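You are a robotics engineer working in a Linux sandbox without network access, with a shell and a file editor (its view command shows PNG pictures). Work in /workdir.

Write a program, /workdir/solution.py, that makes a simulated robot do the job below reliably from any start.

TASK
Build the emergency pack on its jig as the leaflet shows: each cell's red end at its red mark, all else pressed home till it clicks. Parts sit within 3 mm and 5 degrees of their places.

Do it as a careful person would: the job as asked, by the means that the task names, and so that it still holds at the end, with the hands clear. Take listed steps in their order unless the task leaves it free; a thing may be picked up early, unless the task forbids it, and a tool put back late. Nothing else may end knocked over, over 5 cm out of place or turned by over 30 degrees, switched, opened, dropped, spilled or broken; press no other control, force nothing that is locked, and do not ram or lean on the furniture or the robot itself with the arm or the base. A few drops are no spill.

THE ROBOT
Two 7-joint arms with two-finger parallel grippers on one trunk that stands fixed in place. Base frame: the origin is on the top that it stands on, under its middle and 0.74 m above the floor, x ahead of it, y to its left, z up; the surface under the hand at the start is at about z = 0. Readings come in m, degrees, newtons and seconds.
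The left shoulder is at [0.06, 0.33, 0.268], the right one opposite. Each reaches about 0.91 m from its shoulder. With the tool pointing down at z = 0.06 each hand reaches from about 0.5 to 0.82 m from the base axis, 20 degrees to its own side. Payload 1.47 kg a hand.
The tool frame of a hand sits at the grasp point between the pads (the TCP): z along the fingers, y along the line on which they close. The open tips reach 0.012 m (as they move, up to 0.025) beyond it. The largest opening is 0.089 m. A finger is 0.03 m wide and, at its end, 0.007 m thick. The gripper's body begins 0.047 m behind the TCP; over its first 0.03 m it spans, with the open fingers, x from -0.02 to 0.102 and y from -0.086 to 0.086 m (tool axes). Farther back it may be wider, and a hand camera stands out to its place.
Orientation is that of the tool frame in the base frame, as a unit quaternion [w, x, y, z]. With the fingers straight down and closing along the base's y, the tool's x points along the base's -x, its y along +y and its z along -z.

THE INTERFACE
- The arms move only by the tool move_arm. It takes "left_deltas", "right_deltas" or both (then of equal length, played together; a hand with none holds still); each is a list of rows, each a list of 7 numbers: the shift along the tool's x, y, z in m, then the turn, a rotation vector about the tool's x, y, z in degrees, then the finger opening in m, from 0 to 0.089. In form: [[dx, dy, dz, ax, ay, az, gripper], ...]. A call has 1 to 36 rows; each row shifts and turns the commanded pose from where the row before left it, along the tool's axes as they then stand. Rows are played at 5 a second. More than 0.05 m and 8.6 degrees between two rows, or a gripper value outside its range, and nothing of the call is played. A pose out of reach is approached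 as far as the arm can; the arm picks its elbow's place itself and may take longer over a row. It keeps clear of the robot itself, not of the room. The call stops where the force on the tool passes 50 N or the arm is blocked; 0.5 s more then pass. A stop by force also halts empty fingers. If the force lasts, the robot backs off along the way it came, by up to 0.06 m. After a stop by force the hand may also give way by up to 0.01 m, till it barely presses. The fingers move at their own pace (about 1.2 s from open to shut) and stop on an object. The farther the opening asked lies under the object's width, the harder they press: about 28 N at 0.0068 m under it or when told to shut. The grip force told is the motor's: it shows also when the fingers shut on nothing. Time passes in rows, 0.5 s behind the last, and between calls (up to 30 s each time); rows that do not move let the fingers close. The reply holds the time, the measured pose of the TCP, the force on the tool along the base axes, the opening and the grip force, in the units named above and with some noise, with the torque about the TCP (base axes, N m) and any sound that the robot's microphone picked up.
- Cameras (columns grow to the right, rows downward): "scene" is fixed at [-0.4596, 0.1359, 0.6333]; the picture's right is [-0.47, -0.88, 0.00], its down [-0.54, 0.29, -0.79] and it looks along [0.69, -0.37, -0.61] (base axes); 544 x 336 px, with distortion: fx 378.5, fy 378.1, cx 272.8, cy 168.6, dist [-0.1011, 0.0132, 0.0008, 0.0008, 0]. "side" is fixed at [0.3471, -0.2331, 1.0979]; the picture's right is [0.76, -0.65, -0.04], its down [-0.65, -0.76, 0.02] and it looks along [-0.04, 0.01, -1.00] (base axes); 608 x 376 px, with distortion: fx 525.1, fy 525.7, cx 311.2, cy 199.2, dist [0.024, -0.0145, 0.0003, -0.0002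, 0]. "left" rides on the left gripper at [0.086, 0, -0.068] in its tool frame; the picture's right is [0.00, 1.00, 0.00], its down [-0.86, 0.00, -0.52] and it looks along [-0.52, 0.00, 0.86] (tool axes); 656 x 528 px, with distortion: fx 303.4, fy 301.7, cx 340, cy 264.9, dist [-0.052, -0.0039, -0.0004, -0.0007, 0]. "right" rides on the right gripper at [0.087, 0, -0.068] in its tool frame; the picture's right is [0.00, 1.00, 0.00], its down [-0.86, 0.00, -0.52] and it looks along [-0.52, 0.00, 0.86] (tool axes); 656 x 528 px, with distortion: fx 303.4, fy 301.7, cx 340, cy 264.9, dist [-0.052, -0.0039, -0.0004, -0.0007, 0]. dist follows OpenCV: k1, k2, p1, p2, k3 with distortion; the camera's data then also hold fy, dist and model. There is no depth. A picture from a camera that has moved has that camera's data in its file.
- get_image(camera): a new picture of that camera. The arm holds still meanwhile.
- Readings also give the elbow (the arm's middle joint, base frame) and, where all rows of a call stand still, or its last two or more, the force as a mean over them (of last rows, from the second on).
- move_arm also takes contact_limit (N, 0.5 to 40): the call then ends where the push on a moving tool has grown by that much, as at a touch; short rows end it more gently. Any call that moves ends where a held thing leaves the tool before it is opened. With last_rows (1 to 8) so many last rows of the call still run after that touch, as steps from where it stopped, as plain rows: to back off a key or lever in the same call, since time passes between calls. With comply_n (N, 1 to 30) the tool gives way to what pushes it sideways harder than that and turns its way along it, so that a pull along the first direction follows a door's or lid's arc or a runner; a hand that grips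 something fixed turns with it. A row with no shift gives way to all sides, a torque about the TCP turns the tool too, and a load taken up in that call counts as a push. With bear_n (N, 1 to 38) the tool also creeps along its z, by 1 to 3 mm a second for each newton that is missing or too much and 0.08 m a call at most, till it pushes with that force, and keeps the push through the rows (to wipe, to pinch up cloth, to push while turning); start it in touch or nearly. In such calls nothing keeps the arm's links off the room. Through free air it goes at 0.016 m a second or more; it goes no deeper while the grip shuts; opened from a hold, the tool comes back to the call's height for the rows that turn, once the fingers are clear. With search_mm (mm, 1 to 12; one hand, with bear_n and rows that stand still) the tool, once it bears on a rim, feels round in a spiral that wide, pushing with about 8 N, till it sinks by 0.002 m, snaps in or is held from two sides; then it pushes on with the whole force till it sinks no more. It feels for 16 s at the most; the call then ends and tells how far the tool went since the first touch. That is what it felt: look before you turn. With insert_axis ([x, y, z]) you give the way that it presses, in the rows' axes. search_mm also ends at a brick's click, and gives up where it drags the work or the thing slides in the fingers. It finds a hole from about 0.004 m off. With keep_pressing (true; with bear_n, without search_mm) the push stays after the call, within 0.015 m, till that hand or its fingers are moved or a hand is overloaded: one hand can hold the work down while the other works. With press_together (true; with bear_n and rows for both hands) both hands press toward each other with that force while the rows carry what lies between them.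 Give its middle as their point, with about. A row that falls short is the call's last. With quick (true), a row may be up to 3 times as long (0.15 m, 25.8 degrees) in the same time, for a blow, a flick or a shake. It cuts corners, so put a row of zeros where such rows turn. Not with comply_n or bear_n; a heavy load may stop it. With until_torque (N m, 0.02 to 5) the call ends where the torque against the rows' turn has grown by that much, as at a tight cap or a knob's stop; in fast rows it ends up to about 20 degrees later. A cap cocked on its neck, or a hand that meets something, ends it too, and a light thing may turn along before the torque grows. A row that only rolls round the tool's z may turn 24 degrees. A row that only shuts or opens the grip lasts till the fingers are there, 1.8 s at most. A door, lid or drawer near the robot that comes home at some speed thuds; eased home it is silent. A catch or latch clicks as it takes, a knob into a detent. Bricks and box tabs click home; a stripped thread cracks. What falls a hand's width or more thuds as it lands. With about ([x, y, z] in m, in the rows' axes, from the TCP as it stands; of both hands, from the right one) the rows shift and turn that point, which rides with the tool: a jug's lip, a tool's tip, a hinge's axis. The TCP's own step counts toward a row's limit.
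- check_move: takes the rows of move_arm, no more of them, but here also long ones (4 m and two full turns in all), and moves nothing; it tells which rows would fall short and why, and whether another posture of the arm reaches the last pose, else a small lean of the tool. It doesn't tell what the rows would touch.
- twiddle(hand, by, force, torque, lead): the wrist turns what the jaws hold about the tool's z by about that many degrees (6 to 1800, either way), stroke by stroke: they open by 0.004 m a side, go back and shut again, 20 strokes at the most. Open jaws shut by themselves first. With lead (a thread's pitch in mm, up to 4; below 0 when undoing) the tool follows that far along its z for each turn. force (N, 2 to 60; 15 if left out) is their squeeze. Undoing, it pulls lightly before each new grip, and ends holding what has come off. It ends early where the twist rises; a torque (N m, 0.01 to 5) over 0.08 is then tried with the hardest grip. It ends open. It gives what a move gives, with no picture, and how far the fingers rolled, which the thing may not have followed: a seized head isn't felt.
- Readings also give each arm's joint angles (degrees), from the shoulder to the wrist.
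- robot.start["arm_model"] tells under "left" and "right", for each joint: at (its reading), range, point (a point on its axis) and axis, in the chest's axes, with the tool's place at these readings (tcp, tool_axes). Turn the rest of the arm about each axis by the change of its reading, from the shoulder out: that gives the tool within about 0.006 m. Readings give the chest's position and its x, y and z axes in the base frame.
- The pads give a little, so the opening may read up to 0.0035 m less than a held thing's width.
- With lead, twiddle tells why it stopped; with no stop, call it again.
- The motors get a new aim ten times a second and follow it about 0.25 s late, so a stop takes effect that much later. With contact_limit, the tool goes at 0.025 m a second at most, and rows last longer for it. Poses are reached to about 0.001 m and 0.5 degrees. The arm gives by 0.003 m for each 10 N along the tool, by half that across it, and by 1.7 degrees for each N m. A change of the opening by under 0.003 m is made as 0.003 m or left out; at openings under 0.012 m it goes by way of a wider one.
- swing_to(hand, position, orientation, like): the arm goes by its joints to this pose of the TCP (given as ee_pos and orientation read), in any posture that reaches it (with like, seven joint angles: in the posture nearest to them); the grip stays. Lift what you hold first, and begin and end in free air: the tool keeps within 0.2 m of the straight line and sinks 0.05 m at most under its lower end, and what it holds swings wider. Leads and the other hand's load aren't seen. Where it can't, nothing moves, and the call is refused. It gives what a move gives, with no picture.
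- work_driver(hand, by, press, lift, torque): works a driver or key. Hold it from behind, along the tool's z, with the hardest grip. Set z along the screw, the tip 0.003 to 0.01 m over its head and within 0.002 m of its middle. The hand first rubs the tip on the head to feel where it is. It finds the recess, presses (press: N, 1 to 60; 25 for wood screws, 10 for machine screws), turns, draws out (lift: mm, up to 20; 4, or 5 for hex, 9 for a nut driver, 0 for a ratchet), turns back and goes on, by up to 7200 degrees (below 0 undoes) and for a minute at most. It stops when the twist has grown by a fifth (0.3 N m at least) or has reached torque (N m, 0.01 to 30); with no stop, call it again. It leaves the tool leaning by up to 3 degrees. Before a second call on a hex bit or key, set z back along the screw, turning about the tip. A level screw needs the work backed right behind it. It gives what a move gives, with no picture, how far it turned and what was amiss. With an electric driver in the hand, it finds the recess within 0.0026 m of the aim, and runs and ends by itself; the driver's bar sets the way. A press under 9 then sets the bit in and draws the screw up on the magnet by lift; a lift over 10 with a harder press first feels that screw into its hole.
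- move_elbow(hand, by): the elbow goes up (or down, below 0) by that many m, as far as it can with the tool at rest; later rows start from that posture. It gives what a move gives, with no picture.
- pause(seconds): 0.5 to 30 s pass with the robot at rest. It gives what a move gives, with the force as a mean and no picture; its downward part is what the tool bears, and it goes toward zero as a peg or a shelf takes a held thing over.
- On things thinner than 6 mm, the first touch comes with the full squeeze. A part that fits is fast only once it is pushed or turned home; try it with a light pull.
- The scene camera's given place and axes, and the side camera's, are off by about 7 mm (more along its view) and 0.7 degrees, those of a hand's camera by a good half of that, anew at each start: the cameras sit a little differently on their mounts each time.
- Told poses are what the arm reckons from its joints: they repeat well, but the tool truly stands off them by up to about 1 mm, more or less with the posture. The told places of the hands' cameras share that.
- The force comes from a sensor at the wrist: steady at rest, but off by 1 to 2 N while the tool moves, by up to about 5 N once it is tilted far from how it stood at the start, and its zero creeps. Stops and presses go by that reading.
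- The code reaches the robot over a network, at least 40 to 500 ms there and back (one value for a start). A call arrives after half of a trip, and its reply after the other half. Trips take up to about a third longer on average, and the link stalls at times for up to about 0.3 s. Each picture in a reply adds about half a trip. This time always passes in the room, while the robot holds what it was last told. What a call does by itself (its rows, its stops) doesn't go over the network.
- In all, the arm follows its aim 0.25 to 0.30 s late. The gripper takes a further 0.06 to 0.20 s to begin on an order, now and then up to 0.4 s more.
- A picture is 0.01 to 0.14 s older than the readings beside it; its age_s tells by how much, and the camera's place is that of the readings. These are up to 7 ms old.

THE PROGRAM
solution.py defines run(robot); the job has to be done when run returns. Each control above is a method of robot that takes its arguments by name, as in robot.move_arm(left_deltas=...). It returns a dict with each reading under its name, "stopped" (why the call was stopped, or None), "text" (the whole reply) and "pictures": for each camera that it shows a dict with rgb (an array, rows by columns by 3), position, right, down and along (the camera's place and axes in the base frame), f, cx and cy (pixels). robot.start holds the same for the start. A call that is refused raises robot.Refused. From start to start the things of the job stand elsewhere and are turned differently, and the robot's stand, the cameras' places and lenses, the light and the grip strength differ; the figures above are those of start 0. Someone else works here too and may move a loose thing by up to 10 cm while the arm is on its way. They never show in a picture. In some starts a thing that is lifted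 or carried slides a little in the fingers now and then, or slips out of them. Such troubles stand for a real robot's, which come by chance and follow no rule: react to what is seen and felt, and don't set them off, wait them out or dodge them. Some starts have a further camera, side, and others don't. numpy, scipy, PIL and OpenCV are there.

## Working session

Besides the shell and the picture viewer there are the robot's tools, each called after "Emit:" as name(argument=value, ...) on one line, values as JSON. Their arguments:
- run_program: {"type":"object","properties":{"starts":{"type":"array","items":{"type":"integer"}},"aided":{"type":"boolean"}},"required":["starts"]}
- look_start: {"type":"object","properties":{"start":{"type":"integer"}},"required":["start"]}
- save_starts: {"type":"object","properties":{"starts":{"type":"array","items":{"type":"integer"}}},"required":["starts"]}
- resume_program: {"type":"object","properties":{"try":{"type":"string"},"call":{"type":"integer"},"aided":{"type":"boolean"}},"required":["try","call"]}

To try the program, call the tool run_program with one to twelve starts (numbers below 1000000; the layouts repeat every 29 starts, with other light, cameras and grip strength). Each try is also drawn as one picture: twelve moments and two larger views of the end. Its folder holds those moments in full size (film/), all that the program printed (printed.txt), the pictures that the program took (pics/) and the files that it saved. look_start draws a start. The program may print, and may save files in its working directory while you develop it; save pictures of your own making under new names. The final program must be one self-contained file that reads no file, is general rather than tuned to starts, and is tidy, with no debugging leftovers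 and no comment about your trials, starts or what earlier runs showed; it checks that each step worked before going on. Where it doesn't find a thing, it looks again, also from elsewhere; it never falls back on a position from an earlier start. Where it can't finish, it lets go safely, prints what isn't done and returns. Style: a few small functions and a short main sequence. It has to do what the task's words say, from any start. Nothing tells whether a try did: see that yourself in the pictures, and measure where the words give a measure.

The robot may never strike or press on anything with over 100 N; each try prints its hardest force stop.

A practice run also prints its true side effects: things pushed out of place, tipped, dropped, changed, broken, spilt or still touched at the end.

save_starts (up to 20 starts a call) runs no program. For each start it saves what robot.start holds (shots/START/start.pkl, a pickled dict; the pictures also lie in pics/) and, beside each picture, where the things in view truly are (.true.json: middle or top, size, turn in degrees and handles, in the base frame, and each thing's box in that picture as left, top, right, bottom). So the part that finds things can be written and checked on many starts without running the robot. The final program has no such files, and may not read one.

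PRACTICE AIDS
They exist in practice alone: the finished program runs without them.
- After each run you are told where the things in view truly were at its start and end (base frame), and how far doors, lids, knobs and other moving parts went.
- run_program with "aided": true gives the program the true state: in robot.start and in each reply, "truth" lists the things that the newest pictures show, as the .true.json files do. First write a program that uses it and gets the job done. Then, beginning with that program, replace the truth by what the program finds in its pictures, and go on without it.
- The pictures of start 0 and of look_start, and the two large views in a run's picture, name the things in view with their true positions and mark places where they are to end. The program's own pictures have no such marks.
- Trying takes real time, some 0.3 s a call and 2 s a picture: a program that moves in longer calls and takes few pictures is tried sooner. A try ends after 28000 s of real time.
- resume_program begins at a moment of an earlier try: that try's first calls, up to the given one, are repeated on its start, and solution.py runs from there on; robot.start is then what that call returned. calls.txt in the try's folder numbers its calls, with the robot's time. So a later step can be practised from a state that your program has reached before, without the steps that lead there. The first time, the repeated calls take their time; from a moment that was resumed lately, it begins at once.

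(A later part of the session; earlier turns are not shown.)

View /workdir/view/a.png

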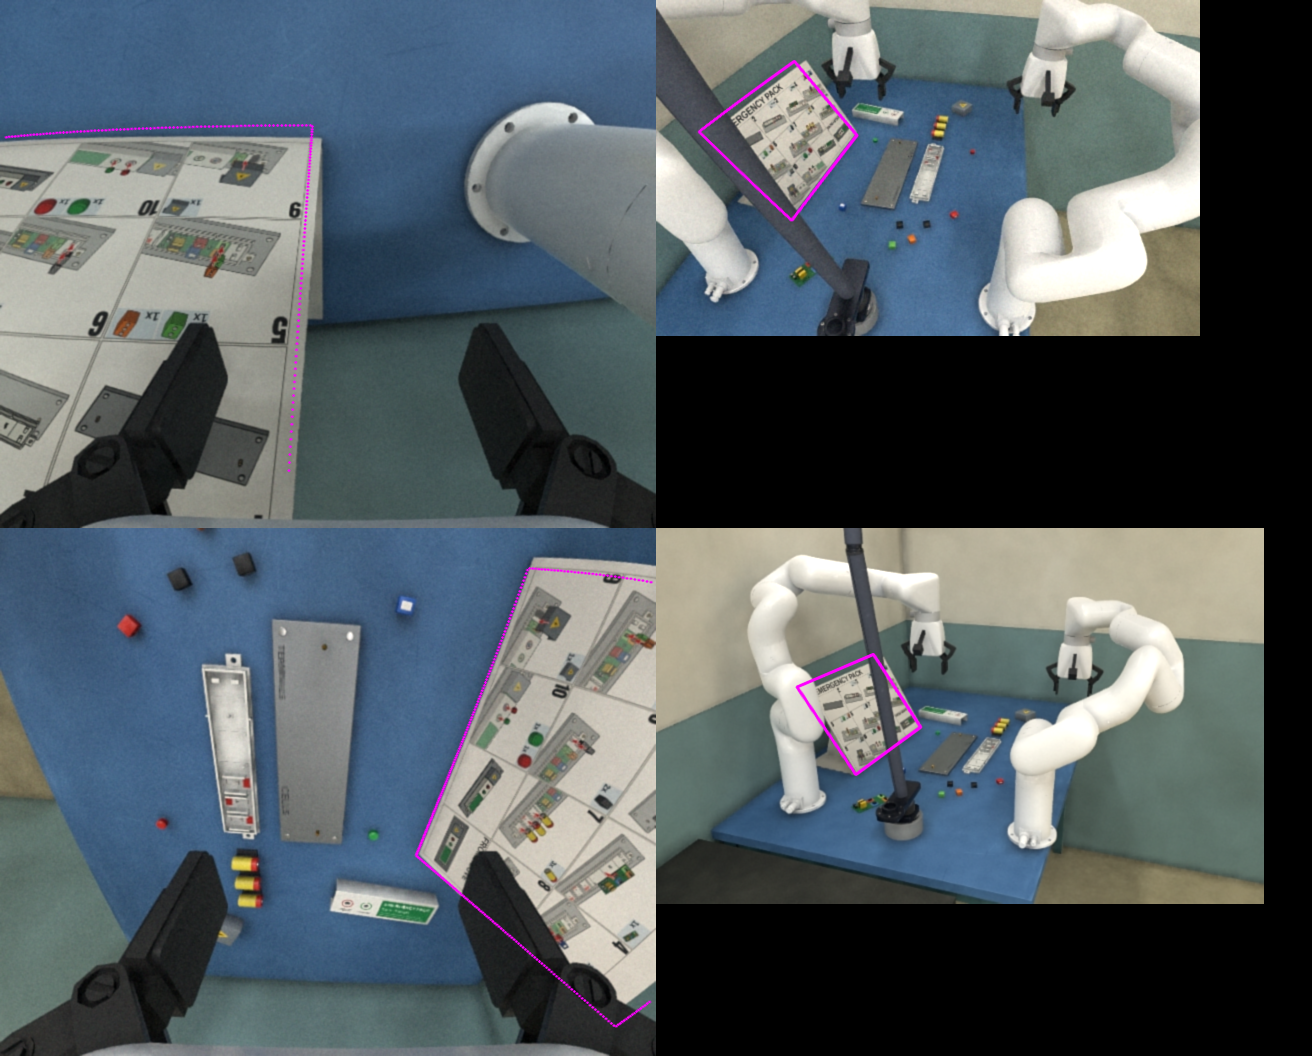

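```bash
cd /workdir && wc -l src/*.py dev/*.py && cat src/a_geom.py src/b1_shape.py
```

```text
    80 src/a_geom.py
   103 src/b1_shape.py
   199 src/b2_see.py
   124 src/b3_parts.py
   139 src/b4_find.py
   154 src/c_kin.py
   215 src/d_arm.py
   288 src/e_bench.py
   129 src/f_plan.py
   268 src/g_work.py
    71 dev/base.py
    21 dev/build.py
    23 dev/cam.py
    61 dev/dims.py
     7 dev/ed.py
    13 dev/explore.py
    35 dev/explore2.py
   170 dev/hooks.py
    37 dev/kin.py
    70 dev/lib.py
    45 dev/m1.py
    21 dev/m2.py
    37 dev/m3.py
    19 dev/mont.py
    10 dev/nolog.py
    42 dev/plantest.py
    33 dev/probe.py
    35 dev/refit.py
     1 dev/truth25.py
    19 dev/why.py
    35 dev/why2.py
    30 dev/x1.py
  2534 total
"""Builds the emergency pack on its jig, in the order of the leaflet.

Every part is found and measured with the hand cameras against a model of its shape. A part that lies
on its side or out of good reach is first stood up or moved to a free spot. It is then taken from
above, lined up with its seat in one picture, pressed till it clicks and looked at once more.
Poses are 4 x 4 matrices in the base frame, in metres; the shapes of the parts are in millimetres.
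"""
import collections
import contextlib
import functools
import itertools

import cv2
import numpy as np
from scipy.spatial import ConvexHull
from scipy.spatial.transform import Rotation

MM = 1e-3


class Trouble(Exception):
    """A step did not work out."""


# ---------------------------------------------------------------- poses

def shift(x=0., y=0., z=0.):
    T = np.eye(4)
    T[:3, 3] = x, y, z
    return T


def turn(x=0., y=0., z=0.):
    """The rotation by a rotation vector in degrees."""
    T = np.eye(4)
    T[:3, :3] = cv2.Rodrigues(np.radians([x, y, z]))[0]
    return T


def inverse(T):
    return np.linalg.inv(T)


def moved(T, points):
    return np.asarray(points) @ T[:3, :3].T + T[:3, 3]


def rotation_vector(T):
    return Rotation.from_matrix(T[:3, :3]).as_rotvec(degrees=True)


def gap(A, B):
    """How far two poses are apart: metres and degrees."""
    D = inverse(A) @ B
    return np.linalg.norm(D[:3, 3]), np.linalg.norm(rotation_vector(D))


def heading(v):
    return np.degrees(np.arctan2(v[1], v[0]))


def down(yaw=0., pitch=0.):
    """The tool pointing down, its camera facing along yaw; pitch swings the fingers that way."""
    return turn(z=yaw) @ turn(y=180 - pitch)


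def raised(T, height):
    return shift(z=height) @ T


def spun(T, point, x=0., y=0., yaw=0.):
    """A pose turned about the upright through a point, and shifted along the bench."""
    return shift(point[0] + x, point[1] + y) @ turn(z=yaw) @ shift(-point[0], -point[1]) @ T


def nudge(x):
    """A small change of pose: millimetres and degrees."""
    return shift(*np.multiply(x[:3], MM)) @ turn(*x[3:6])


# ---------------------------------------------------------------- shapes

COLOURS = {'bench': (66, 97, 130), 'white': (205, 207, 203), 'grey': (118, 124, 126), 'black': (42, 43, 44),
           'red': (180, 58, 55), 'orange': (204, 118, 50), 'yellow': (200, 178, 62), 'green': (54, 139, 75),
           'lime': (105, 181, 88), 'olive': (55, 97, 64), 'blue': (40, 80, 170), 'wall': (78, 108, 106),
           'metal': (125, 135, 145), 'hidden': (1, 1, 1)}
CODE = {name: code for code, name in enumerate(COLOURS)}


def box(colour, x, y, z, bevel=0.):
    """A box between these limits, its edges bevelled."""
    corners = np.array(list(itertools.product(x, y, z)), float)
    inward = -bevel * np.sign(corners - corners.mean(0))
    return colour, np.concatenate([corners + inward * (1 - axis) for axis in np.eye(3)])


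def drum(colour, x, y, *profile):
    """A round piece about an upright axis, from its (radius, height) pairs."""
    angles = np.arange(24) * np.pi / 12
    return colour, np.array([(x + r * np.cos(a), y + r * np.sin(a), z) for r, z in profile for a in angles])


def patch(colour, x, y, z):
    return box(colour, x, y, (z, z + .05))


def spot(colour, x, y, radius, z):
    return drum(colour, x, y, (radius, z), (radius, z + .05))


def about(middle, size):
    return middle - size / 2, middle + size / 2


def crosses(eye, rays, low, high):
    """Which rays pass through the box between two corners."""
    with np.errstate(divide='ignore', invalid='ignore'):
        a, b = (low - eye) / rays, (high - eye) / rays
    return np.maximum(np.minimum(a, b).max(-1), 0) < np.maximum(a, b).min(-1)


class Shape:
    """A thing made of coloured convex pieces."""

    def __init__(self, *pieces):
        self.hulls = [ConvexHull(vertices * MM) for _, vertices in pieces]
        self.planes = [np.unique(hull.equations.round(7), axis=0) for hull in self.hulls]
        self.colours = np.array([CODE[colour] for colour, _ in pieces])
        self.corners = np.concatenate([hull.points for hull in self.hulls])
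        self.low, self.high = self.corners.min(0), self.corners.max(0)
        self.middle, self.size = (self.low + self.high) / 2, self.high - self.low

    def hit(self, pose, rays):
        """The depth and the piece that rays from the origin meet first; the shape is at pose."""
        eye, rays = inverse(pose)[:3, 3], rays @ pose[:3, :3]
        depth, piece = np.full(len(rays), np.inf), np.full(len(rays), -1)
        near = np.flatnonzero(crosses(eye, rays, self.low, self.high))
        with np.errstate(divide='ignore', invalid='ignore'):
            for index, planes in enumerate(self.planes if len(near) else []):
                slope = planes[:, :3] @ rays[near].T
                t = -(planes[:, :3] @ eye + planes[:, 3])[:, None] / slope
                enter, leave = np.where(slope < 0, t, 0).max(0), np.where(slope >= 0, t, np.inf).min(0)
                first = (enter < leave) & (enter > 0) & (enter < depth[near])
                depth[near[first]], piece[near[first]] = enter[first], index
        return depth, piece

    def edges(self):
        """Samples along all edges: their piece, place and direction, and the two faces that meet there."""
        samples = []
        for owner, hull in enumerate(self.hulls):
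            for a, (corners, neighbours) in enumerate(zip(hull.simplices, hull.neighbors)):
                for k, b in enumerate(neighbours):
                    if a < b and hull.equations[a, :3] @ hull.equations[b, :3] < .9999:
                        p, q = hull.points[np.delete(corners, k)]
                        length = np.linalg.norm(q - p)
                        count = int(min(length / MM + .6, 14 + length / MM / 4))
                        samples += [(owner, *(p + (q - p) * (n + .5) / count), *(q - p) / length,
                                     *hull.equations[[a, b]].ravel()) for n in range(count)]
        samples = np.array(samples)
        return samples[:, 0].astype(int), samples[:, 1:4], samples[:, 4:7], samples[:, 7:].reshape(-1, 2, 4)

    def skin(self):
        """Samples of the surface: their place, their outward direction times their area, and their colour."""
        scatter = self.middle + self.size * np.random.default_rng(0).uniform(-.48, .48, (1500, 3))
        samples = []
        for way in np.r_[np.eye(3), -np.eye(3)]:
            eye = self.middle + 20 * way
            depth, piece = self.hit(shift(*-eye), scatter - eye)
            for colour in np.unique(self.colours[piece[piece >= 0]]):
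                found = np.flatnonzero((piece >= 0) & (self.colours[piece] == colour))
                area = len(found) / len(found[:20]) / abs(way @ self.size)
                samples += [(*(eye + depth[i] * (scatter[i] - eye)), *way * area, colour) for i in found[:20]]
        samples = np.array(samples)
        return samples[:, :3], samples[:, 3:6], samples[:, 6].astype(int)

    def frame(self, margin=0., count=5):
        """Points along the edges of the box around the shape."""
        grid = np.array(list(itertools.product(np.linspace(-1, 1, count), repeat=3)))
        return self.middle + grid[(abs(grid) == 1).sum(1) > 1] * (self.size / 2 + margin)
```

```bash
cd /workdir && cat src/b2_see.py src/b3_parts.py
```

```text
# ---------------------------------------------------------------- pictures

PALETTE = np.array(list(COLOURS.values()), np.float32)
FAMILY = np.array([CODE[{'white': 'grey', 'lime': 'green', 'olive': 'green'}.get(name, name)] for name in COLOURS])


def chroma(rgb):
    return (rgb + .3) / (rgb.sum(-1, keepdims=True) + .9)


def balance(rgb):
    """A picture smoothed a little, with the blue of the bench brought to its known shade."""
    hue, saturation, value = cv2.split(cv2.cvtColor(rgb, cv2.COLOR_RGB2HSV))
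    mat = rgb[(hue > 97) & (hue < 116) & (saturation > 80) & (value > 35)]
    gain = PALETTE[CODE['bench']] / np.median(mat, 0) if len(mat) > 2000 else 1
    return cv2.GaussianBlur((rgb * gain).astype(np.float32), (0, 0), .6)


def classify(rgb):
    """The code of the nearest known colour for each pixel."""
    codes = np.uint8([CODE[name] for name in COLOURS if name not in ('white', 'black', 'blue', 'metal', 'hidden')])
    shares, known, light = chroma(rgb), chroma(PALETTE[codes]), rgb.mean(2)
    classes = codes[(shares @ known.T - (known ** 2).sum(1) / 2).argmax(2)]
    classes[(classes == CODE['bench']) & (shares[..., 2] - shares[..., 1] > .16)] = CODE['blue']
    dull = (classes == CODE['grey']) | (classes == CODE['wall'])
    classes[(light < 18) | dull & (light < 78)] = CODE['black']
    return classes


class Picture:
    """A picture with its camera. scene lists the known things in view; those in riders move with the camera."""

    def __init__(self, data, correction=np.eye(4)):
        self.rgb, self.told, self.scene, self.riders = balance(data['rgb']), shift(*data['position']), [], {}
        self.told[:3, :3] = Rotation.from_matrix(np.transpose([data['right'], data['down'], data['along']])).as_matrix()
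        self.camera = self.told @ correction
        self.focal = np.array([data['f'], data.get('fy', data['f'])])
        self.centre = np.array([data['cx'], data['cy']])
        self.lens = np.array(data.get('dist', [0] * 5), float)
        self.classes = classify(self.rgb)

    @property
    def eye(self):
        return self.camera[:3, 3]

    def pixels(self, local):
        """Where points given in the camera's frame show."""
        x, y = np.moveaxis(local[..., :2] / np.maximum(local[..., 2:], 1e-3), -1, 0)
        k1, k2, p1, p2, k3 = self.lens
        r2 = np.minimum(x * x + y * y, 3)
        k = 1 + r2 * (k1 + r2 * (k2 + r2 * k3))
        bent = [x * k + 2 * p1 * x * y + p2 * (r2 + 2 * x * x), y * k + p1 * (r2 + 2 * y * y) + 2 * p2 * x * y]
        return np.stack(bent, -1) * self.focal + self.centre

    def project(self, points):
        return self.pixels(moved(inverse(self.camera), points))

    def rays(self, pixels):
        """The directions of pixels in the camera's frame."""
        flat = (np.reshape(pixels, (-1, 1, 2)) - self.centre) / self.focal
        flat = cv2.undistortPointsIter(flat, np.eye(3), self.lens, None, None, (cv2.TERM_CRITERIA_COUNT, 12, 0))
        return np.c_[flat[:, 0], np.ones(len(flat))]

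    def ground(self, pixels, height):
        """The points at this height that show at the pixels."""
        rays = self.rays(pixels) @ self.camera[:3, :3].T
        return self.eye + rays * ((height - self.eye[2]) / np.minimum(rays[:, 2:], -1e-3))

    def inside(self, pixels, border=4):
        return ((pixels > border) & (pixels < np.subtract(self.rgb.shape[1::-1], border + 1))).all(-1)

    def colour_at(self, pixels):
        inside = self.inside(pixels, 0)
        x, y = np.moveaxis(np.where(inside[..., None], pixels + .5, 0).astype(int), -1, 0)
        return np.where(inside, self.classes[y, x], CODE['hidden'])

    def hide(self, covered):
        """Marks as hidden the pixels for whose rays (base frame) the function holds."""
        height, width = self.classes.shape
        grid = np.stack(np.meshgrid(np.arange(1.5, width, 4), np.arange(1.5, height, 4)), -1)
        rays = self.rays(grid) @ self.camera[:3, :3].T
        mask = covered(rays / np.linalg.norm(rays, axis=1)[:, None]).reshape(grid.shape[:2]).astype(np.uint8)
        self.classes[cv2.resize(mask, (width, height), interpolation=cv2.INTER_NEAREST) > 0] = CODE['hidden']

    def blobs(self, family):
        """The patches of a family of colours: their middles, and their areas as if they were on the bench."""
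        mask = cv2.morphologyEx((FAMILY[self.classes] == family).astype(np.uint8), cv2.MORPH_OPEN, np.ones((2, 2)))
        _, _, stats, middles = cv2.connectedComponentsWithStats(mask)
        for area, middle in zip(stats[1:, 4], middles[1:] - .5):
            if area > 12:
                sight = moved(inverse(self.camera), self.ground(middle, .01)[0])
                if np.linalg.norm(sight) < 1.6:
                    yield middle, area * sight[2] ** 3 / np.linalg.norm(sight) / self.focal.prod()

    def cast(self, pixels, thing, local):
        """For each pixel the depth, the colour and the piece of the thing (or -1) that the models show there."""
        rays = self.rays(pixels)
        depth, piece = thing.kind.shape.hit(local, rays)
        colour = np.where(piece < 0, CODE['bench'], thing.kind.shape.colours[piece])
        for other, pose in ({other: inverse(self.camera) @ other.pose for other in self.scene} | self.riders).items():
            if other is not thing:
                d, p = other.kind.shape.hit(pose, rays)
                nearer = d < depth - MM * (piece >= 0)
                depth[nearer], colour[nearer], piece[nearer] = d[nearer], other.kind.shape.colours[p[nearer]], -1
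        return depth, colour, piece


def sample(image, pixels):
    pixels = pixels.astype(np.float32)
    return cv2.remap(image, pixels[..., 0], pixels[..., 1], cv2.INTER_LINEAR, borderMode=cv2.BORDER_REPLICATE)


def outline(picture, thing, local):
    """The points of a thing that show as borders between colours, their normals and the colours on both sides."""
    owner, points, along, faces = thing.kind.shape.edges
    sides, placed = faces @ inverse(local)[:, 3], moved(local, points)
    index = np.flatnonzero(sides[:, 0] * sides[:, 1] < 0)
    index = index[picture.inside(picture.pixels(placed[index])) & (placed[index, 2] > .02)]
    if not len(index):
        return np.zeros((0, 3)), np.zeros((0, 2)), np.zeros((2, 0, 3))
    pixels = picture.pixels(placed[index])
    tangent = picture.pixels(placed[index] + along[index] @ local[:3, :3].T * MM) - pixels
    normal = tangent[:, ::-1] * (1, -1) / (np.linalg.norm(tangent, axis=1)[:, None] + 1e-9)
    found = picture.cast(np.r_[pixels - 1.5 * normal, pixels + 1.5 * normal], thing, local)
    depth, colour, piece = (np.reshape(v, (2, -1)) for v in found)
    own = piece == owner[index]
    keep = (own[0] != own[1]) & (colour[0] != colour[1]) & (colour != CODE['hidden']).all(0)
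    keep &= np.where(own[0], depth[1], depth[0]) > placed[index, 2] - 2 * MM
    return points[index[keep]], normal[keep], PALETTE[colour[:, keep]]


def find_edges(picture, pixels, normals, colours, reach):
    """How far along its normal each expected border lies in the picture, and how clear it is."""
    if not len(pixels):
        return np.zeros(0), np.zeros(0)
    steps = np.arange(-reach - 2, reach + 2.1, .5)
    lines = pixels[:, None] + steps[:, None] * normals[:, None]
    across = normals[:, None, ::-1] * (1, -1)
    profile = sum(sample(picture.rgb, lines + side * across) for side in (-1, 0, 1)) / 3
    slope = np.linalg.norm(profile[:, 2:] - profile[:, :-2], axis=2)[:, 2:-2]
    hue, light = (chroma(colours[1]) - chroma(colours[0]))[:, None], (colours[1] - colours[0]).mean(1)[:, None]
    size = np.linalg.norm(hue, axis=2)
    by_hue = ((chroma(profile[:, 6:]) - chroma(profile[:, :-6])) * hue).sum(2) / (.4 * size ** 2 + 1e-9)
    by_light = (abs(light) < 100) | ((profile[:, 6:] - profile[:, :-6]).sum(2) * light > 0)
    fitting = np.clip(np.where(size > .04, by_hue, by_light), 0, 1)[:, 1:-1]
    middle, each = slope[:, 1:-1], np.arange(len(pixels))
    score = ((middle >= slope[:, :-2]) & (middle > slope[:, 2:])) * fitting ** 2 * np.sqrt(middle)
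    best = np.argmax(score * (1 - .3 * (steps[4:-4] / reach) ** 2), 1)
    before, top, after = (slope[each, best + k] for k in range(3))
    offset = steps[4 + best] + .25 * np.clip((before - after) / np.minimum(before - 2 * top + after, -1e-6), -1, 1)
    return offset, np.clip(score[each, best] - 1.5, 0, 2) / 2


def adjust(views, place, sigma, reaches):
    """Fits parameters to the edges in pictures.

    views lists (picture, thing); place(x) gives the pose of each thing in its camera's frame; sigma says how far
    each parameter may be from 0. Returns the parameters and the share of the edges that agree with them.
    """
    x, free, support = np.zeros(len(sigma)), np.flatnonzero(sigma), 0.
    for reach in reaches:
        seen, clear = [], []
        for (picture, thing), local in zip(views, place(x)):
            points, normals, colours = outline(picture, thing, local)
            pixels = picture.pixels(moved(local, points))
            offset, weight = find_edges(picture, pixels, normals, colours, reach)
            seen.append((picture, points, normals, (pixels * normals).sum(1) + offset))
            clear.append(weight)
        clear = np.concatenate(clear)
        if len(clear) < 10:
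            return x, 0.

        def misfit(x):
            return np.concatenate([(picture.pixels(moved(local, points)) * normals).sum(1) - found
                                   for (picture, points, normals, found), local in zip(seen, place(x))])

        error = misfit(x)
        J = np.stack([(misfit(x + .01 * np.eye(len(x))[k]) - error) / .01 for k in free], 1)
        dx, prior = np.zeros(len(free)), 1 / np.array(sigma, float)[free] ** 2
        for width in np.geomspace(reach, max(.5, reach / 5), 6):
            weight = clear / (1 + ((error + J @ dx) / width) ** 2) ** 2
            dx = -np.linalg.solve((J.T * weight) @ J + np.diag(prior), (J.T * weight) @ error + prior * x[free])
        x[free] += dx
        support = np.mean((clear > .1) / (1 + (error + J @ dx) ** 4))
    return x, support


def settle(thing, pictures, reaches=(5, 3, 2), sigma=(3, 3, 0, 0, 0, 8)):
    """The pose of a thing on the bench that fits the pictures best, and how well it does."""
    around = shift(*thing.middle)

    def pose(x):
        return around @ nudge(x) @ inverse(around) @ thing.pose

    x, support = adjust([(picture, thing) for picture in pictures],
                        lambda x: [inverse(picture.camera) @ pose(x) for picture in pictures], sigma, reaches)
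    return pose(x), support


# ---------------------------------------------------------------- the parts and their places

def resting(shape, *turns):
    """The poses in which a shape lies on the bench after these turns, its middle over the origin."""
    poses = [shift(*-moved(T, shape.middle)) @ T for T in turns]
    return [raised(T, -moved(T, shape.corners)[:, 2].min()) for T in poses]


class Kind:
    """A kind of thing. It is recognised by its mark colour, and looks the same after its twin turns.

    It is held over the point hold (x, y, lowest fingertip height), across width, with the camera facing along
    facing. It first meets its seat entry millimetres above it; a push fit clicks, the others drop in.
    socket is the size of the hole in its bottom.
    """

    def __init__(self, name, mark, pieces, hold=(0, 0, 0), facing=0, width=0, entry=0, clicks=False, twins=(0,),
                 socket=None):
        self.name, self.mark, self.shape, self.socket = name, CODE[mark], Shape(*pieces), socket
        self.hold, self.facing, self.width, self.entry = np.multiply(hold, MM), facing, width * MM, entry * MM
        self.clicks, self.twins = clicks, [turn(z=angle) for angle in twins]
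        self.small = self.shape.size.max() < .025
        falls = [turn(x=90), turn(y=90), turn(x=180)] if self.small else []
        self.rests = resting(self.shape, turn(), *falls)


def brick(name, colour, size, socket, hold, facing, *marks):
    body = box(colour, about(0, size[0]), about(0, size[1]), (0, size[2]), .7)
    return Kind(name, colour, [body, *marks], hold, facing, size[0 if facing else 1], 6.4, True, (0, 180), socket)


def knob(name, colour, stem):
    pieces = [drum(colour, 0, 0, (7.9, 3), (7.9, 11.7), (5.8, 13.8)), drum(colour, 0, 0, (stem, 0), (stem, 3))]
    return Kind(name, colour, pieces, (0, 0, 4.5), 0, 16, 3.4, True, range(0, 360, 30))


def hood(colour, half, closed):
    """The walls of the lid and of the cover, closed at one end."""
    return [box(colour, (-half, half), (-28.9, 28.9), (27.5, 29.9)),
            box(colour, (closed * (half - 2.5), closed * half), (-28.9, 28.9), (0, 29.9)),
            *[box(colour, (-half, half), (side * 26.5, side * 28.9), (0, 29.9)) for side in (-1, 1)]]


BAYS = ((34.25, 1), (68.5, -1), (102.75, 1))
JIG = Kind('jig', 'grey', [patch('grey', (-159.5, 159.5), (-49.5, 49.5), 8.7),
                           *[drum('yellow', x, 10, (3, 10), (3, 16.2), (1.2, 19.6)) for x in (-135, 135)]])
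JIG.rests = [np.eye(4)]
LEAFLET = Kind('leaflet', 'grey', [patch('white', (-210, 210), (0, 326), 0)])
LEAN = turn(x=54)
CASE = Kind('case', 'red', [
    box('white', (-128, 128), (-29, 29), (0, 3.7)), box('white', (-142, 142), (1, 19), (0, 3.6)),
    *[box('white', (-125, 125), (23 * side, 26 * side), (1, 10.7)) for side in (-1, 1)],
    *[box('white', (122 * side, 125 * side), (-26, 26), (1, 10.7)) for side in (-1, 1)],
    *[box('white', about(x + side, 2.5), (-16, 16), (1, 16)) for x, _ in BAYS for side in (-13.25, 13.25)],
    *[patch('red', about(x, 16), about(14.8 * side, 10.2), 3.7) for x, side in BAYS]], (5, 0, 5), 0, 52, 9.6)
BOARD = Kind('board', 'yellow', [
    box('olive', (-53, 53), (-22, 22), (0, 1.6)),
    patch('orange', about(-42, 15.3), about(11.2, 20.4), 1.6), box('black', about(-42, 5.6), about(11.2, 11), (1, 7.6)),
    patch('lime', about(-42, 15.3), about(-11.2, 20.4), 1.6), box('black', about(-42, 5.6), about(-11.2, 8), (1, 7.6)),
    patch('blue', about(-5, 18.2), about(10.5, 18.4), 1.6), box('black', about(-5, 9.6), about(10.5, 8.3), (1, 7.6)),
    patch('red', about(-5, 20.2), about(-13, 13.1), 1.6), box('black', about(-5, 11), about(-13, 3.9), (1, 7.6)),
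    *[box('yellow', (20, 38), (2.5 * side, 10 * side), (1.6, 18.5), .8) for side in (-1, 1)],
    box('black', (19.8, 38.2), (-3.45, 3.45), (1.6, 18.8)),
    *[drum('black', 46, y, (3.7, 1.6), (3.7, 10.4)) for y in (-4, -14)]], (25, 0, 8), 0, 20, 6.5)
FUSE = brick('fuse', 'red', (19, 11, 16), (11.5, 4.5), (0, 0, 6), 0, patch('white', (-4.5, 4.5), (-1.6, 1.6), 16))
RELAY = brick('relay', 'blue', (17, 16, 16.7), (10, 9), (0, 6, 6), 90, patch('white', (-5.5, 5.5), (-4, 4), 16.7))
GREEN = brick('green terminal', 'lime', (13, 16, 16), (6, 8.5), (0, 2, 6), 90,
              *[spot('metal', 0, y, 2.2, 16) for y in (-4, 4)])
ORANGE = brick('orange terminal', 'orange', (13, 19, 16), (6, 11.5), (0, 4, 6), 90,
               *[spot('metal', 0, y, 2.2, 16) for y in (-6, 0, 6)])
CORD = brick('cord grip', 'black', (12, 18, 17), (6, 10), (0, 4, 10), 90)
CELL = Kind('cell', 'yellow', [(colour, points[:, [1, 2, 0]] + (0, 0, 11.5)) for colour, points in (
    drum('yellow', 0, 0, (10.2, -21.2), (11.45, -20), (11.45, 11)), spot('metal', 0, 0, 5, 21.2),
    drum('red', 0, 0, (11.45, 11), (11.45, 20), (10.2, 21.2)))], (0, 0, 9), 0, 43, 13)
CELL.twins = [shift(z=.0115) @ turn(y=angle) @ shift(z=-.0115) for angle in (0, -15, 15, -30, 30)]
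CELL.rests = [raised(CELL.rests[0], 3.5 * MM), CELL.rests[0]]
LID = Kind('lid', 'green', [*hood('white', 96, 1), patch('green', (-10, 90), (-23, 23), 29.9),
                            *[spot(colour, x, 0, 10.5, 29.9) for colour, x in (('red', -70), ('green', -35))],
                            *[spot('white', x, 0, 8.3, 29.95) for x in (-70, -35)]], (5, 0, 10), 0, 58, 7, True)
COVER = Kind('cover', 'yellow', [*hood('grey', 30, -1), ('yellow', np.array([
    (x, y, z) for x, y in ((-14.1, -11.9), (14.1, -11.9), (0, 13.8)) for z in (29.9, 29.95)]))], (0, 0, 10), 0, 58, 7, True)
LENS, BUTTON = knob('lens', 'green', 3.5), knob('button', 'red', 4.5)


Step = collections.namedtuple('Step', 'kind parent seat')


def step(kind, parent, x, y, z, yaw=0):
    return Step(kind, parent, shift(x * MM, y * MM, z * MM) @ turn(z=yaw))


# The leaflet's steps: each part, what it goes on, and where. On the jig, x runs from the terminals to the cells.
STEPS = [step(CASE, JIG, 0, 0, 10), step(BOARD, CASE, -42, 0, 6),
         step(FUSE, BOARD, -5, -13, 1.6), step(RELAY, BOARD, -5, 10.5, 1.6),
         step(GREEN, BOARD, -42, -11.2, 1.6, 180), step(ORANGE, BOARD, -42, 11.2, 1.6),
         step(CORD, CASE, -111, -11.75, 4, 180), step(CORD, CASE, -111, 11.75, 4),
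         *[step(CELL, CASE, x, 0, 3.7, 90 - 90 * side) for x, side in BAYS],
         step(LID, CASE, 32, 0, 3.7), step(COVER, CASE, -98, 0, 3.7),
         step(LENS, LID, -35, 0, 26.5), step(BUTTON, LID, -70, 0, 26.5)]
KINDS = sorted({step.kind.name: step.kind for step in STEPS}.values(), key=lambda kind: -kind.shape.size.max())


class Thing:
    """A thing where it was last seen, from how far, and how well it matched."""

    def __init__(self, kind, pose, distance=0., score=1.):
        self.kind, self.pose, self.distance, self.score, self.sure = kind, pose, distance, score, False

    @property
    def middle(self):
        return moved(self.pose, self.kind.shape.middle)

    @property
    def upright(self):
        return self.pose[2, 2] > .8

    @property
    def merit(self):
        return self.score - self.distance + .3 * self.sure + .3 * (not self.kind.small)

    def block(self):
        return block(self.pose @ shift(*self.kind.shape.middle), self.kind.shape.size / 2)
```

```bash
cd /workdir && cat src/b4_find.py src/c_kin.py
```

```text
# ---------------------------------------------------------------- finding things in a picture

LIKENESS = .75 * (FAMILY[:, None] == FAMILY) + .25 * np.eye(len(COLOURS))
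LIKENESS[CODE['white'], CODE['grey']] = 1
LIKENESS[[CODE['grey'], CODE['white'], CODE['black']], [CODE['black'], CODE['black'], CODE['grey']]] = .5
LIKENESS[CODE['metal'], [CODE[name] for name in ('grey', 'bench', 'wall', 'black')]] = 1
LIKENESS[:, CODE['hidden']] = .45


def agreement(picture, kind, poses):
    """How well the colours on and around a thing at each of the poses agree with the picture, from 0 to 1."""
    shape, local = kind.shape, inverse(picture.camera) @ np.reshape(poses, (-1, 4, 4))
    points, areas, colours = shape.skin
    ring = shape.frame(2.5 * MM + .015 * shape.size.max())
    R, t = local[:, :3, :3], local[:, None, :3, 3]
    seen = picture.colour_at(picture.pixels(np.r_[points, ring] @ R.transpose(0, 2, 1) + t))
    eye = -t @ R
    weight = np.maximum(((eye - points) * areas).sum(2), 0)
    groups = colours[:, None] == np.unique(colours)
    shares = weight @ groups + 1e-9
    matches = (weight * LIKENESS[colours, seen[:, :len(points)]]) @ groups / shares
    shares = np.sqrt(shares / shares.sum(1, keepdims=True))
    around = np.full(len(COLOURS), .1)
    around[[CODE[name] for name in ('bench', 'wall', 'hidden', 'black')]] = 1, .7, .6, .5 + .5 * (kind is CELL)
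    around[FAMILY == FAMILY[kind.mark]] = 0
    free = ~crosses(eye, ring - eye, shape.low - MM, shape.high + MM)
    clear = (free * around[seen[:, len(points):]]).sum(1) / (free.sum(1) + 1e-9)
    return np.exp((shares * np.log(matches + .03)).sum(1) / shares.sum(1)) * clear


def planar(x, y, yaw):
    """Poses along the bench, for many places at once."""
    x, y, yaw = np.broadcast_arrays(x, y, np.radians(yaw))
    T = np.tile(np.eye(4), (yaw.size, 1, 1))
    T[:, 0, 3], T[:, 1, 3], T[:, 1, 0], T[:, 0, 0] = x.ravel(), y.ravel(), np.sin(yaw).ravel(), np.cos(yaw).ravel()
    T[:, 0, 1], T[:, 1, 1] = -T[:, 1, 0], T[:, 0, 0]
    return T


def climb(rate, poses, spread, rounds=4):
    """The best pose near the given ones, by scattering ever closer around those that rate highest."""
    random = np.random.default_rng(0)
    for narrowing in .6 ** np.arange(rounds):
        best = np.repeat(poses[np.argsort(-rate(poses))[:4]], 12, 0)
        steps = random.normal(0, narrowing, (3, len(best))) * (np.arange(len(best)) % 12 > 0)
        poses = best @ planar(steps[0] * spread, steps[1] * spread / 2, steps[2] * 6)
    rates = rate(poses)
    return poses[rates.argmax()], rates.max()


def match(picture, kind, rest, pixel):
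    """The thing of this kind that agrees best with the picture, given that a mark of it shows at the pixel."""
    shape, poses = kind.shape, []
    yaws = np.arange(0, 360, 15 if kind.small else 6)
    for hull in itertools.compress(shape.hulls[:1] if kind.small else shape.hulls, shape.colours == kind.mark):
        mark = moved(rest, hull.points.mean(0))
        poses.append(planar(*picture.ground(pixel, mark[2])[0, :2], yaws) @ shift(-mark[0], -mark[1]))
    pose, score = climb(lambda poses: agreement(picture, kind, poses @ rest), np.concatenate(poses),
                        .08 * shape.size.max(), 2 if kind.small else 5)
    return Thing(kind, pose @ rest, np.linalg.norm(pose[:3, 3] - picture.eye), score)


def shows(picture, thing, pixel, margin=3 * MM):
    """Whether the pixel lies on a thing."""
    local, shape = inverse(thing.pose) @ picture.camera, thing.kind.shape
    return crosses(local[:3, 3], picture.rays(pixel)[0] @ local[:3, :3].T, shape.low - margin, shape.high + margin)


def candidates(picture, kind, taken):
    """The things of one kind that the patches of its mark colour may belong to, outside the things taken."""
    marked = max(hull.area for hull in itertools.compress(kind.shape.hulls, kind.shape.colours == kind.mark))
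    for pixel, area in picture.blobs(FAMILY[kind.mark]):
        if .04 * marked < area < marked and not any(shows(picture, thing, pixel) for thing in taken):
            things = [match(picture, kind, rest, pixel) for rest in kind.rests[:3]]
            for thing in things:
                if thing.score > .3 and not kind.small:
                    thing.pose, support = settle(thing, [picture], (16, 8, 4, 2), (8, 8, 0, 0, 0, 8))
                    thing.score = (agreement(picture, kind, thing.pose)[0] + support) / 2
            thing = max(things, key=lambda thing: thing.score + .04 * (thing is things[0]))
            if thing.score > .5:
                yield thing


def detect(picture, kinds, known):
    """The things of these kinds that a picture shows beside the known ones; the large ones are found first."""
    found = list(known)
    for small in (False, True):
        things = [thing for kind in kinds if kind.small == small for thing in candidates(picture, kind, found)]
        for thing in sorted(things, key=lambda thing: -thing.score):
            if not any(overlap(thing, other) for other in found):
                found.append(thing)
    return found[len(known):]


def overlap(a, b):
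    """Whether two things would take up the same room."""
    return any((abs(moved(inverse(p.pose), q.middle) - p.kind.shape.middle) < p.kind.shape.size / 2 + 5 * MM).all()
               for p, q in ((a, b), (b, a)))


def socket_evidence(thing, picture):
    """Up to 1 where a picture shows the socket of a brick as expected, down to -1 where it should and does not."""
    if thing.kind.socket is None:
        return 0.
    sight = moved(inverse(thing.pose), picture.eye)
    facing = np.clip((-sight[2] / np.linalg.norm(sight) - .15) / .2, 0, 1)
    grid = np.array([(x, y, 0) for x in (-1, -.5, 0, .5, 1) for y in (-1, -.5, 0, .5, 1)])
    hole, face = np.multiply((*thing.kind.socket, 0), MM / 2), thing.kind.shape.size / 2
    points = np.stack([grid * hole * .6, grid / np.maximum(abs(grid).max(1), .1)[:, None] * (hole + face) / 2])
    pixels = picture.project(moved(thing.pose, points))
    if (picture.colour_at(pixels) == CODE['hidden']).any():
        return 0.
    inner, rim = sample(picture.rgb, pixels).max(2).astype(float)
    return facing * np.clip((.84 - np.percentile(inner, 75) / (np.percentile(rim, 40) + 1)) / .1, -1, 1)


def identify(kinds, pictures, middle, expected):
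    """The ways in which a small thing near a point may lie, the likeliest first, without repeats."""
    first, guesses = pictures[0], []
    for kind in kinds:
        for rest in kind.rests:
            start = match(first, kind, rest, first.project(middle))
            for yaw in (0, 90, 180, 270):
                thing = Thing(kind, spun(start.pose, start.middle, yaw=yaw))
                if not any(alike(thing, other) for other in guesses):
                    thing.pose, support = settle(thing, pictures, (10, 5, 3, 2))
                    thing.score = support + np.mean([agreement(picture, kind, thing.pose) for picture in pictures])
                    evidence = [socket_evidence(thing, picture) for picture in pictures]
                    thing.score += .3 * max(evidence, key=abs) + .25 * min(0, thing.pose[2, 2])
                    thing.score += .2 * (expected.sure and alike(thing, expected))
                    guesses.append(thing)
    guesses.sort(key=lambda thing: -thing.score)
    return [thing for i, thing in enumerate(guesses) if not any(alike(thing, other) for other in guesses[:i])]


def alike(a, b):
    return a.kind is b.kind and any(gap(a.pose @ twin, b.pose)[1] < 20 for twin in a.kind.twins)


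# ---------------------------------------------------------------- kinematics and clearance

class Chain:
    """The kinematics of one arm, for many postures at once."""

    def __init__(self, model, chest):
        self.at, self.limits = np.radians(model['at']), np.radians(model['range'])
        self.points = np.array(model['point']) + chest
        self.axes = np.array(model['axis']) / np.linalg.norm(model['axis'], axis=1)[:, None]
        self.skews = np.array([np.cross(np.eye(3), a) for a in self.axes])
        self.tcp = np.array(model['tcp']) + chest
        self.tool = Rotation.from_matrix(np.transpose(model['tool_axes'])).as_matrix()
        self.foot, self.sense = self.points[0, :2], np.sign(self.axes[0, 2])

    def forward(self, q):
        """Tool poses, joint places and joint axes."""
        angles = np.atleast_2d(q) - self.at
        R, t, places, axes = np.eye(3), np.zeros((len(angles), 3)), [], []
        for a, point, axis, K in zip(angles.T[..., None, None], self.points, self.axes, self.skews):
            places.append(R @ point + t)
            R = R @ (np.eye(3) + np.sin(a) * K + (1 - np.cos(a)) * (K @ K))
            axes.append(R @ axis)
            t = places[-1] - R @ point
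        T = np.tile(np.eye(4), (len(angles), 1, 1))
        T[:, :3, :3], T[:, :3, 3] = R @ self.tool, R @ self.tcp + t
        return T, np.stack(places, 1), np.stack(axes, 1)

    def plain_posture(self, T):
        """A first guess for each pose, with the elbow up."""
        azimuth = np.arctan2(*(T[:, :2, 3] - .25 * T[:, :2, 2] - self.foot).T[::-1])
        roll = (np.arctan2(-T[:, 0, 1], T[:, 1, 1]) - azimuth) % (2 * np.pi) - np.pi
        q = np.tile(np.radians([0, 10, 0, 120, 0, 50, 0]), (len(T), 1))
        q[:, 0], q[:, 6] = self.sense * azimuth, -self.sense * roll
        return q

    def solve(self, T, near=None):
        """Joint angles for the poses T, and which of them are reached."""
        T = np.reshape(T, (-1, 4, 4))
        q = self.plain_posture(T) if near is None else np.zeros((len(T), 7)) + near
        for step in range(40 if near is None else 14):
            now, places, axes = self.forward(q)
            twist = Rotation.from_matrix(T[:, :3, :3] @ now[:, :3, :3].transpose(0, 2, 1)).as_rotvec()
            error = np.c_[T[:, :3, 3] - now[:, :3, 3], .2 * twist]
            J = np.concatenate([np.cross(axes, now[:, None, :3, 3] - places), .2 * axes], 2)
            weight, aim = np.zeros_like(q), np.clip(q, -2.5, 2.5)
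            if near is None and step < 32:
                weight[:, 2], aim[:, 2], weight[:, 6] = 1e-5, 0, 1e-4 * (abs(q[:, 6]) > 2.5)
            H = J @ J.transpose(0, 2, 1) + np.eye(7) * (weight[:, None] + (1e-3 if step < 6 else 3e-5))
            dq = np.linalg.solve(H, J @ error[..., None] + (weight * (aim - q))[..., None])[..., 0]
            dq /= np.maximum(1, abs(dq).max(1) / .3)[:, None]
            q = np.clip(q + dq, self.limits[:, 0] + .05, self.limits[:, 1] - .05)
        return q, np.linalg.norm(error, axis=1) < 3e-4

    def strain(self, q):
        """How awkward postures are: joints near their ends, a twisted or straight elbow, a reach behind the pole."""
        room = np.minimum(q - self.limits[:, 0], self.limits[:, 1] - q)
        wanted = np.radians([20, 20, 20, 12, 20, 20, 40])
        return (3 * (np.maximum(0, 1 - room / wanted) ** 2).sum(1) + q[:, 2] ** 2 + 2 * np.maximum(0, .8 - q[:, 3])
                + 4 * np.maximum(0, q[:, 0] - 1.7))


def tip_reach(opening):
    """How far the fingertips stand beyond the TCP at an opening."""
    return np.sqrt(.05 ** 2 - (opening / 2 - .011) ** 2) - .0253


def hand_balls(opening):
    """The hand as balls (x, y, z, radius) in the tool frame."""
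    half, tip = opening / 2 / MM, tip_reach(opening) / MM
    side = [(x, half + y, tip - z, 0) for x in (-15, -7.5, 0, 7.5, 15) for y in (0, 6.5) for z in (0, 9, 18, 28)]
    side += [(x, half + 11.5, tip - z, 0) for x in (-7, 7) for z in (7, 17, 27)]
    side += [(0, half + 9, tip - 46, 15), (0, half + 24, tip - 60, 14), (0, 41 + .72 * half, -42 - .55 * half, 15),
             (0, 30, -66, 28), (0, 22, -100, 34), (-44, 7, -90, 17), (-44, 7, -107, 17)]
    middle = [(0, 0, -66, 27), (0, 0, -135, 44), (0, 10, -170, 47), (0, 0, -215, 44), (0, 0, -255, 44),
              (95, 0, -81, 20), (72, 0, -99, 10), (52, 0, -112, 10)]
    return np.array(side + [(x, -y, z, r) for x, y, z, r in side] + middle) * MM


@functools.cache
def hand_kind(millimetres):
    """The hand as its camera sees it: the pads exactly, the rest generously."""
    half, tip = millimetres / 2, tip_reach(millimetres * MM) / MM
    pad = [(x * side, half + y, tip - z) for side in (-1, 1) for y in (0, 6.5) for x, z in ((13, 0), (15, 2), (15, 39))]
    links = [(x * side, y, z) for side in (-1, 1) for x, y, z in (
        (9, half + 5, tip - 6), (9, half + 13, tip - 6), (17, half + 1, tip - 36), (17, half + 24, tip - 36),
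        (17, half - 8, tip - 55), (22, 0, -50), (22, 62 + .72 * half, -45))]
    pieces = [(colour, np.multiply(points, (1, side, 1))) for colour, points in (('black', pad), ('hidden', links))
              for side in (-1, 1)]
    return Kind('hand', 'black', [box('hidden', (-30, 34), (-70, 70), (-130, -44)), *pieces])


def arm_balls(places, axes):
    """The arm as balls, from its joint places and axes: (postures, balls, 4). The first five are its upper part."""
    shoulder, elbow, wrist = places[:, 1], places[:, 3], places[:, 5]
    upper, fore = places[:, 2] - shoulder, axes[:, 4] * ((elbow - wrist) * axes[:, 4]).sum(1, keepdims=True)
    aside = axes * np.sign(axes[0, 0, 2])  # the arms are mirror images of each other
    centres = [shoulder + s * upper + out * aside[:, 1] for s, out in ((0, .065), (.3, .06), (.3, 0), (.55, 0), (.8, 0))]
    centres += [elbow - out * aside[:, 3] for out in (0, .065)]
    centres += [wrist + s * fore - out * aside[:, 3] for s, out in ((.9, .065), (.85, 0), (.68, 0), (.51, 0))]
    centres += [wrist + s * fore - out * aside[:, 5] for s, out in ((.34, .015), (.17, .045), (0, .045), (0, 0))]
    return np.pad(np.stack(centres, 1), ((0, 0), (0, 0), (0, 1)), constant_values=.056)


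Block = collections.namedtuple('Block', 'into half rounding middle extent')


def block(T, half, rounding=0.):
    """An obstacle: a box of these half sizes at T, grown by a radius."""
    return Block(inverse(T), np.array(half, float), rounding, T[:3, 3], abs(T[:3, :3]) @ half + rounding)


TOP = block(shift(z=-1), (5, 5, 1))
CLUTTER = block(shift(z=-.975), (5, 5, 1))  # the layer in which a part may lie unseen


def balls_at(points):
    """Points as single balls without a radius."""
    return np.pad(np.reshape(points, (-1, 1, 3)), ((0, 0), (0, 0), (0, 1)))


def clearance(balls, blocks, ample=.04):
    """The least distance between the balls of each posture and the obstacles, as far as it is under ample."""
    least = np.full(len(balls), ample)
    low, high = (balls[..., :3] - balls[..., 3:]).min(1) - ample, (balls[..., :3] + balls[..., 3:]).max(1) + ample
    for into, half, rounding, middle, extent in blocks:
        near = ((low < middle + extent) & (high > middle - extent)).all(1)
        if near.any():
            d = abs(moved(into, balls[near, :, :3])) - half
            distance = np.linalg.norm(np.maximum(d, 0), axis=2) + np.minimum(d.max(2), 0)
            least[near] = np.minimum(least[near], (distance - balls[near, :, 3]).min(1) - rounding)
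    return least


def blocked(eye, rays, blocks):
    """Which unit rays from a point meet an obstacle."""
    met = np.zeros(len(rays), bool)
    for into, half, rounding, *_ in blocks:
        start = moved(into, eye)
        if half.any():
            met |= crosses(start, rays @ into[:3, :3].T, -half - rounding, half + rounding)
        else:
            met |= -rays @ start > np.sqrt(max(start @ start - rounding ** 2, 0))
    return met


def stand_blocks(feet):
    """The robot's fixed pieces: the camera pole and the feet of the arms."""
    blocks = [block(shift(z=.02), (0, 0, .02), .057), block(shift(-.02, 0, .1), (.085, .018, .005), .009),
              block(shift(-.077, 0, .1), (0, 0, 0), .043), block(shift(-.08, 0, .41) @ turn(y=-14), (0, 0, .32), .022)]
    for x, y in feet:
        blocks += [block(shift(x, y, .14), (0, 0, .14), .063), block(shift(x - .07, y, .04), (.02, .015, .01), .015)]
    return blocks
```

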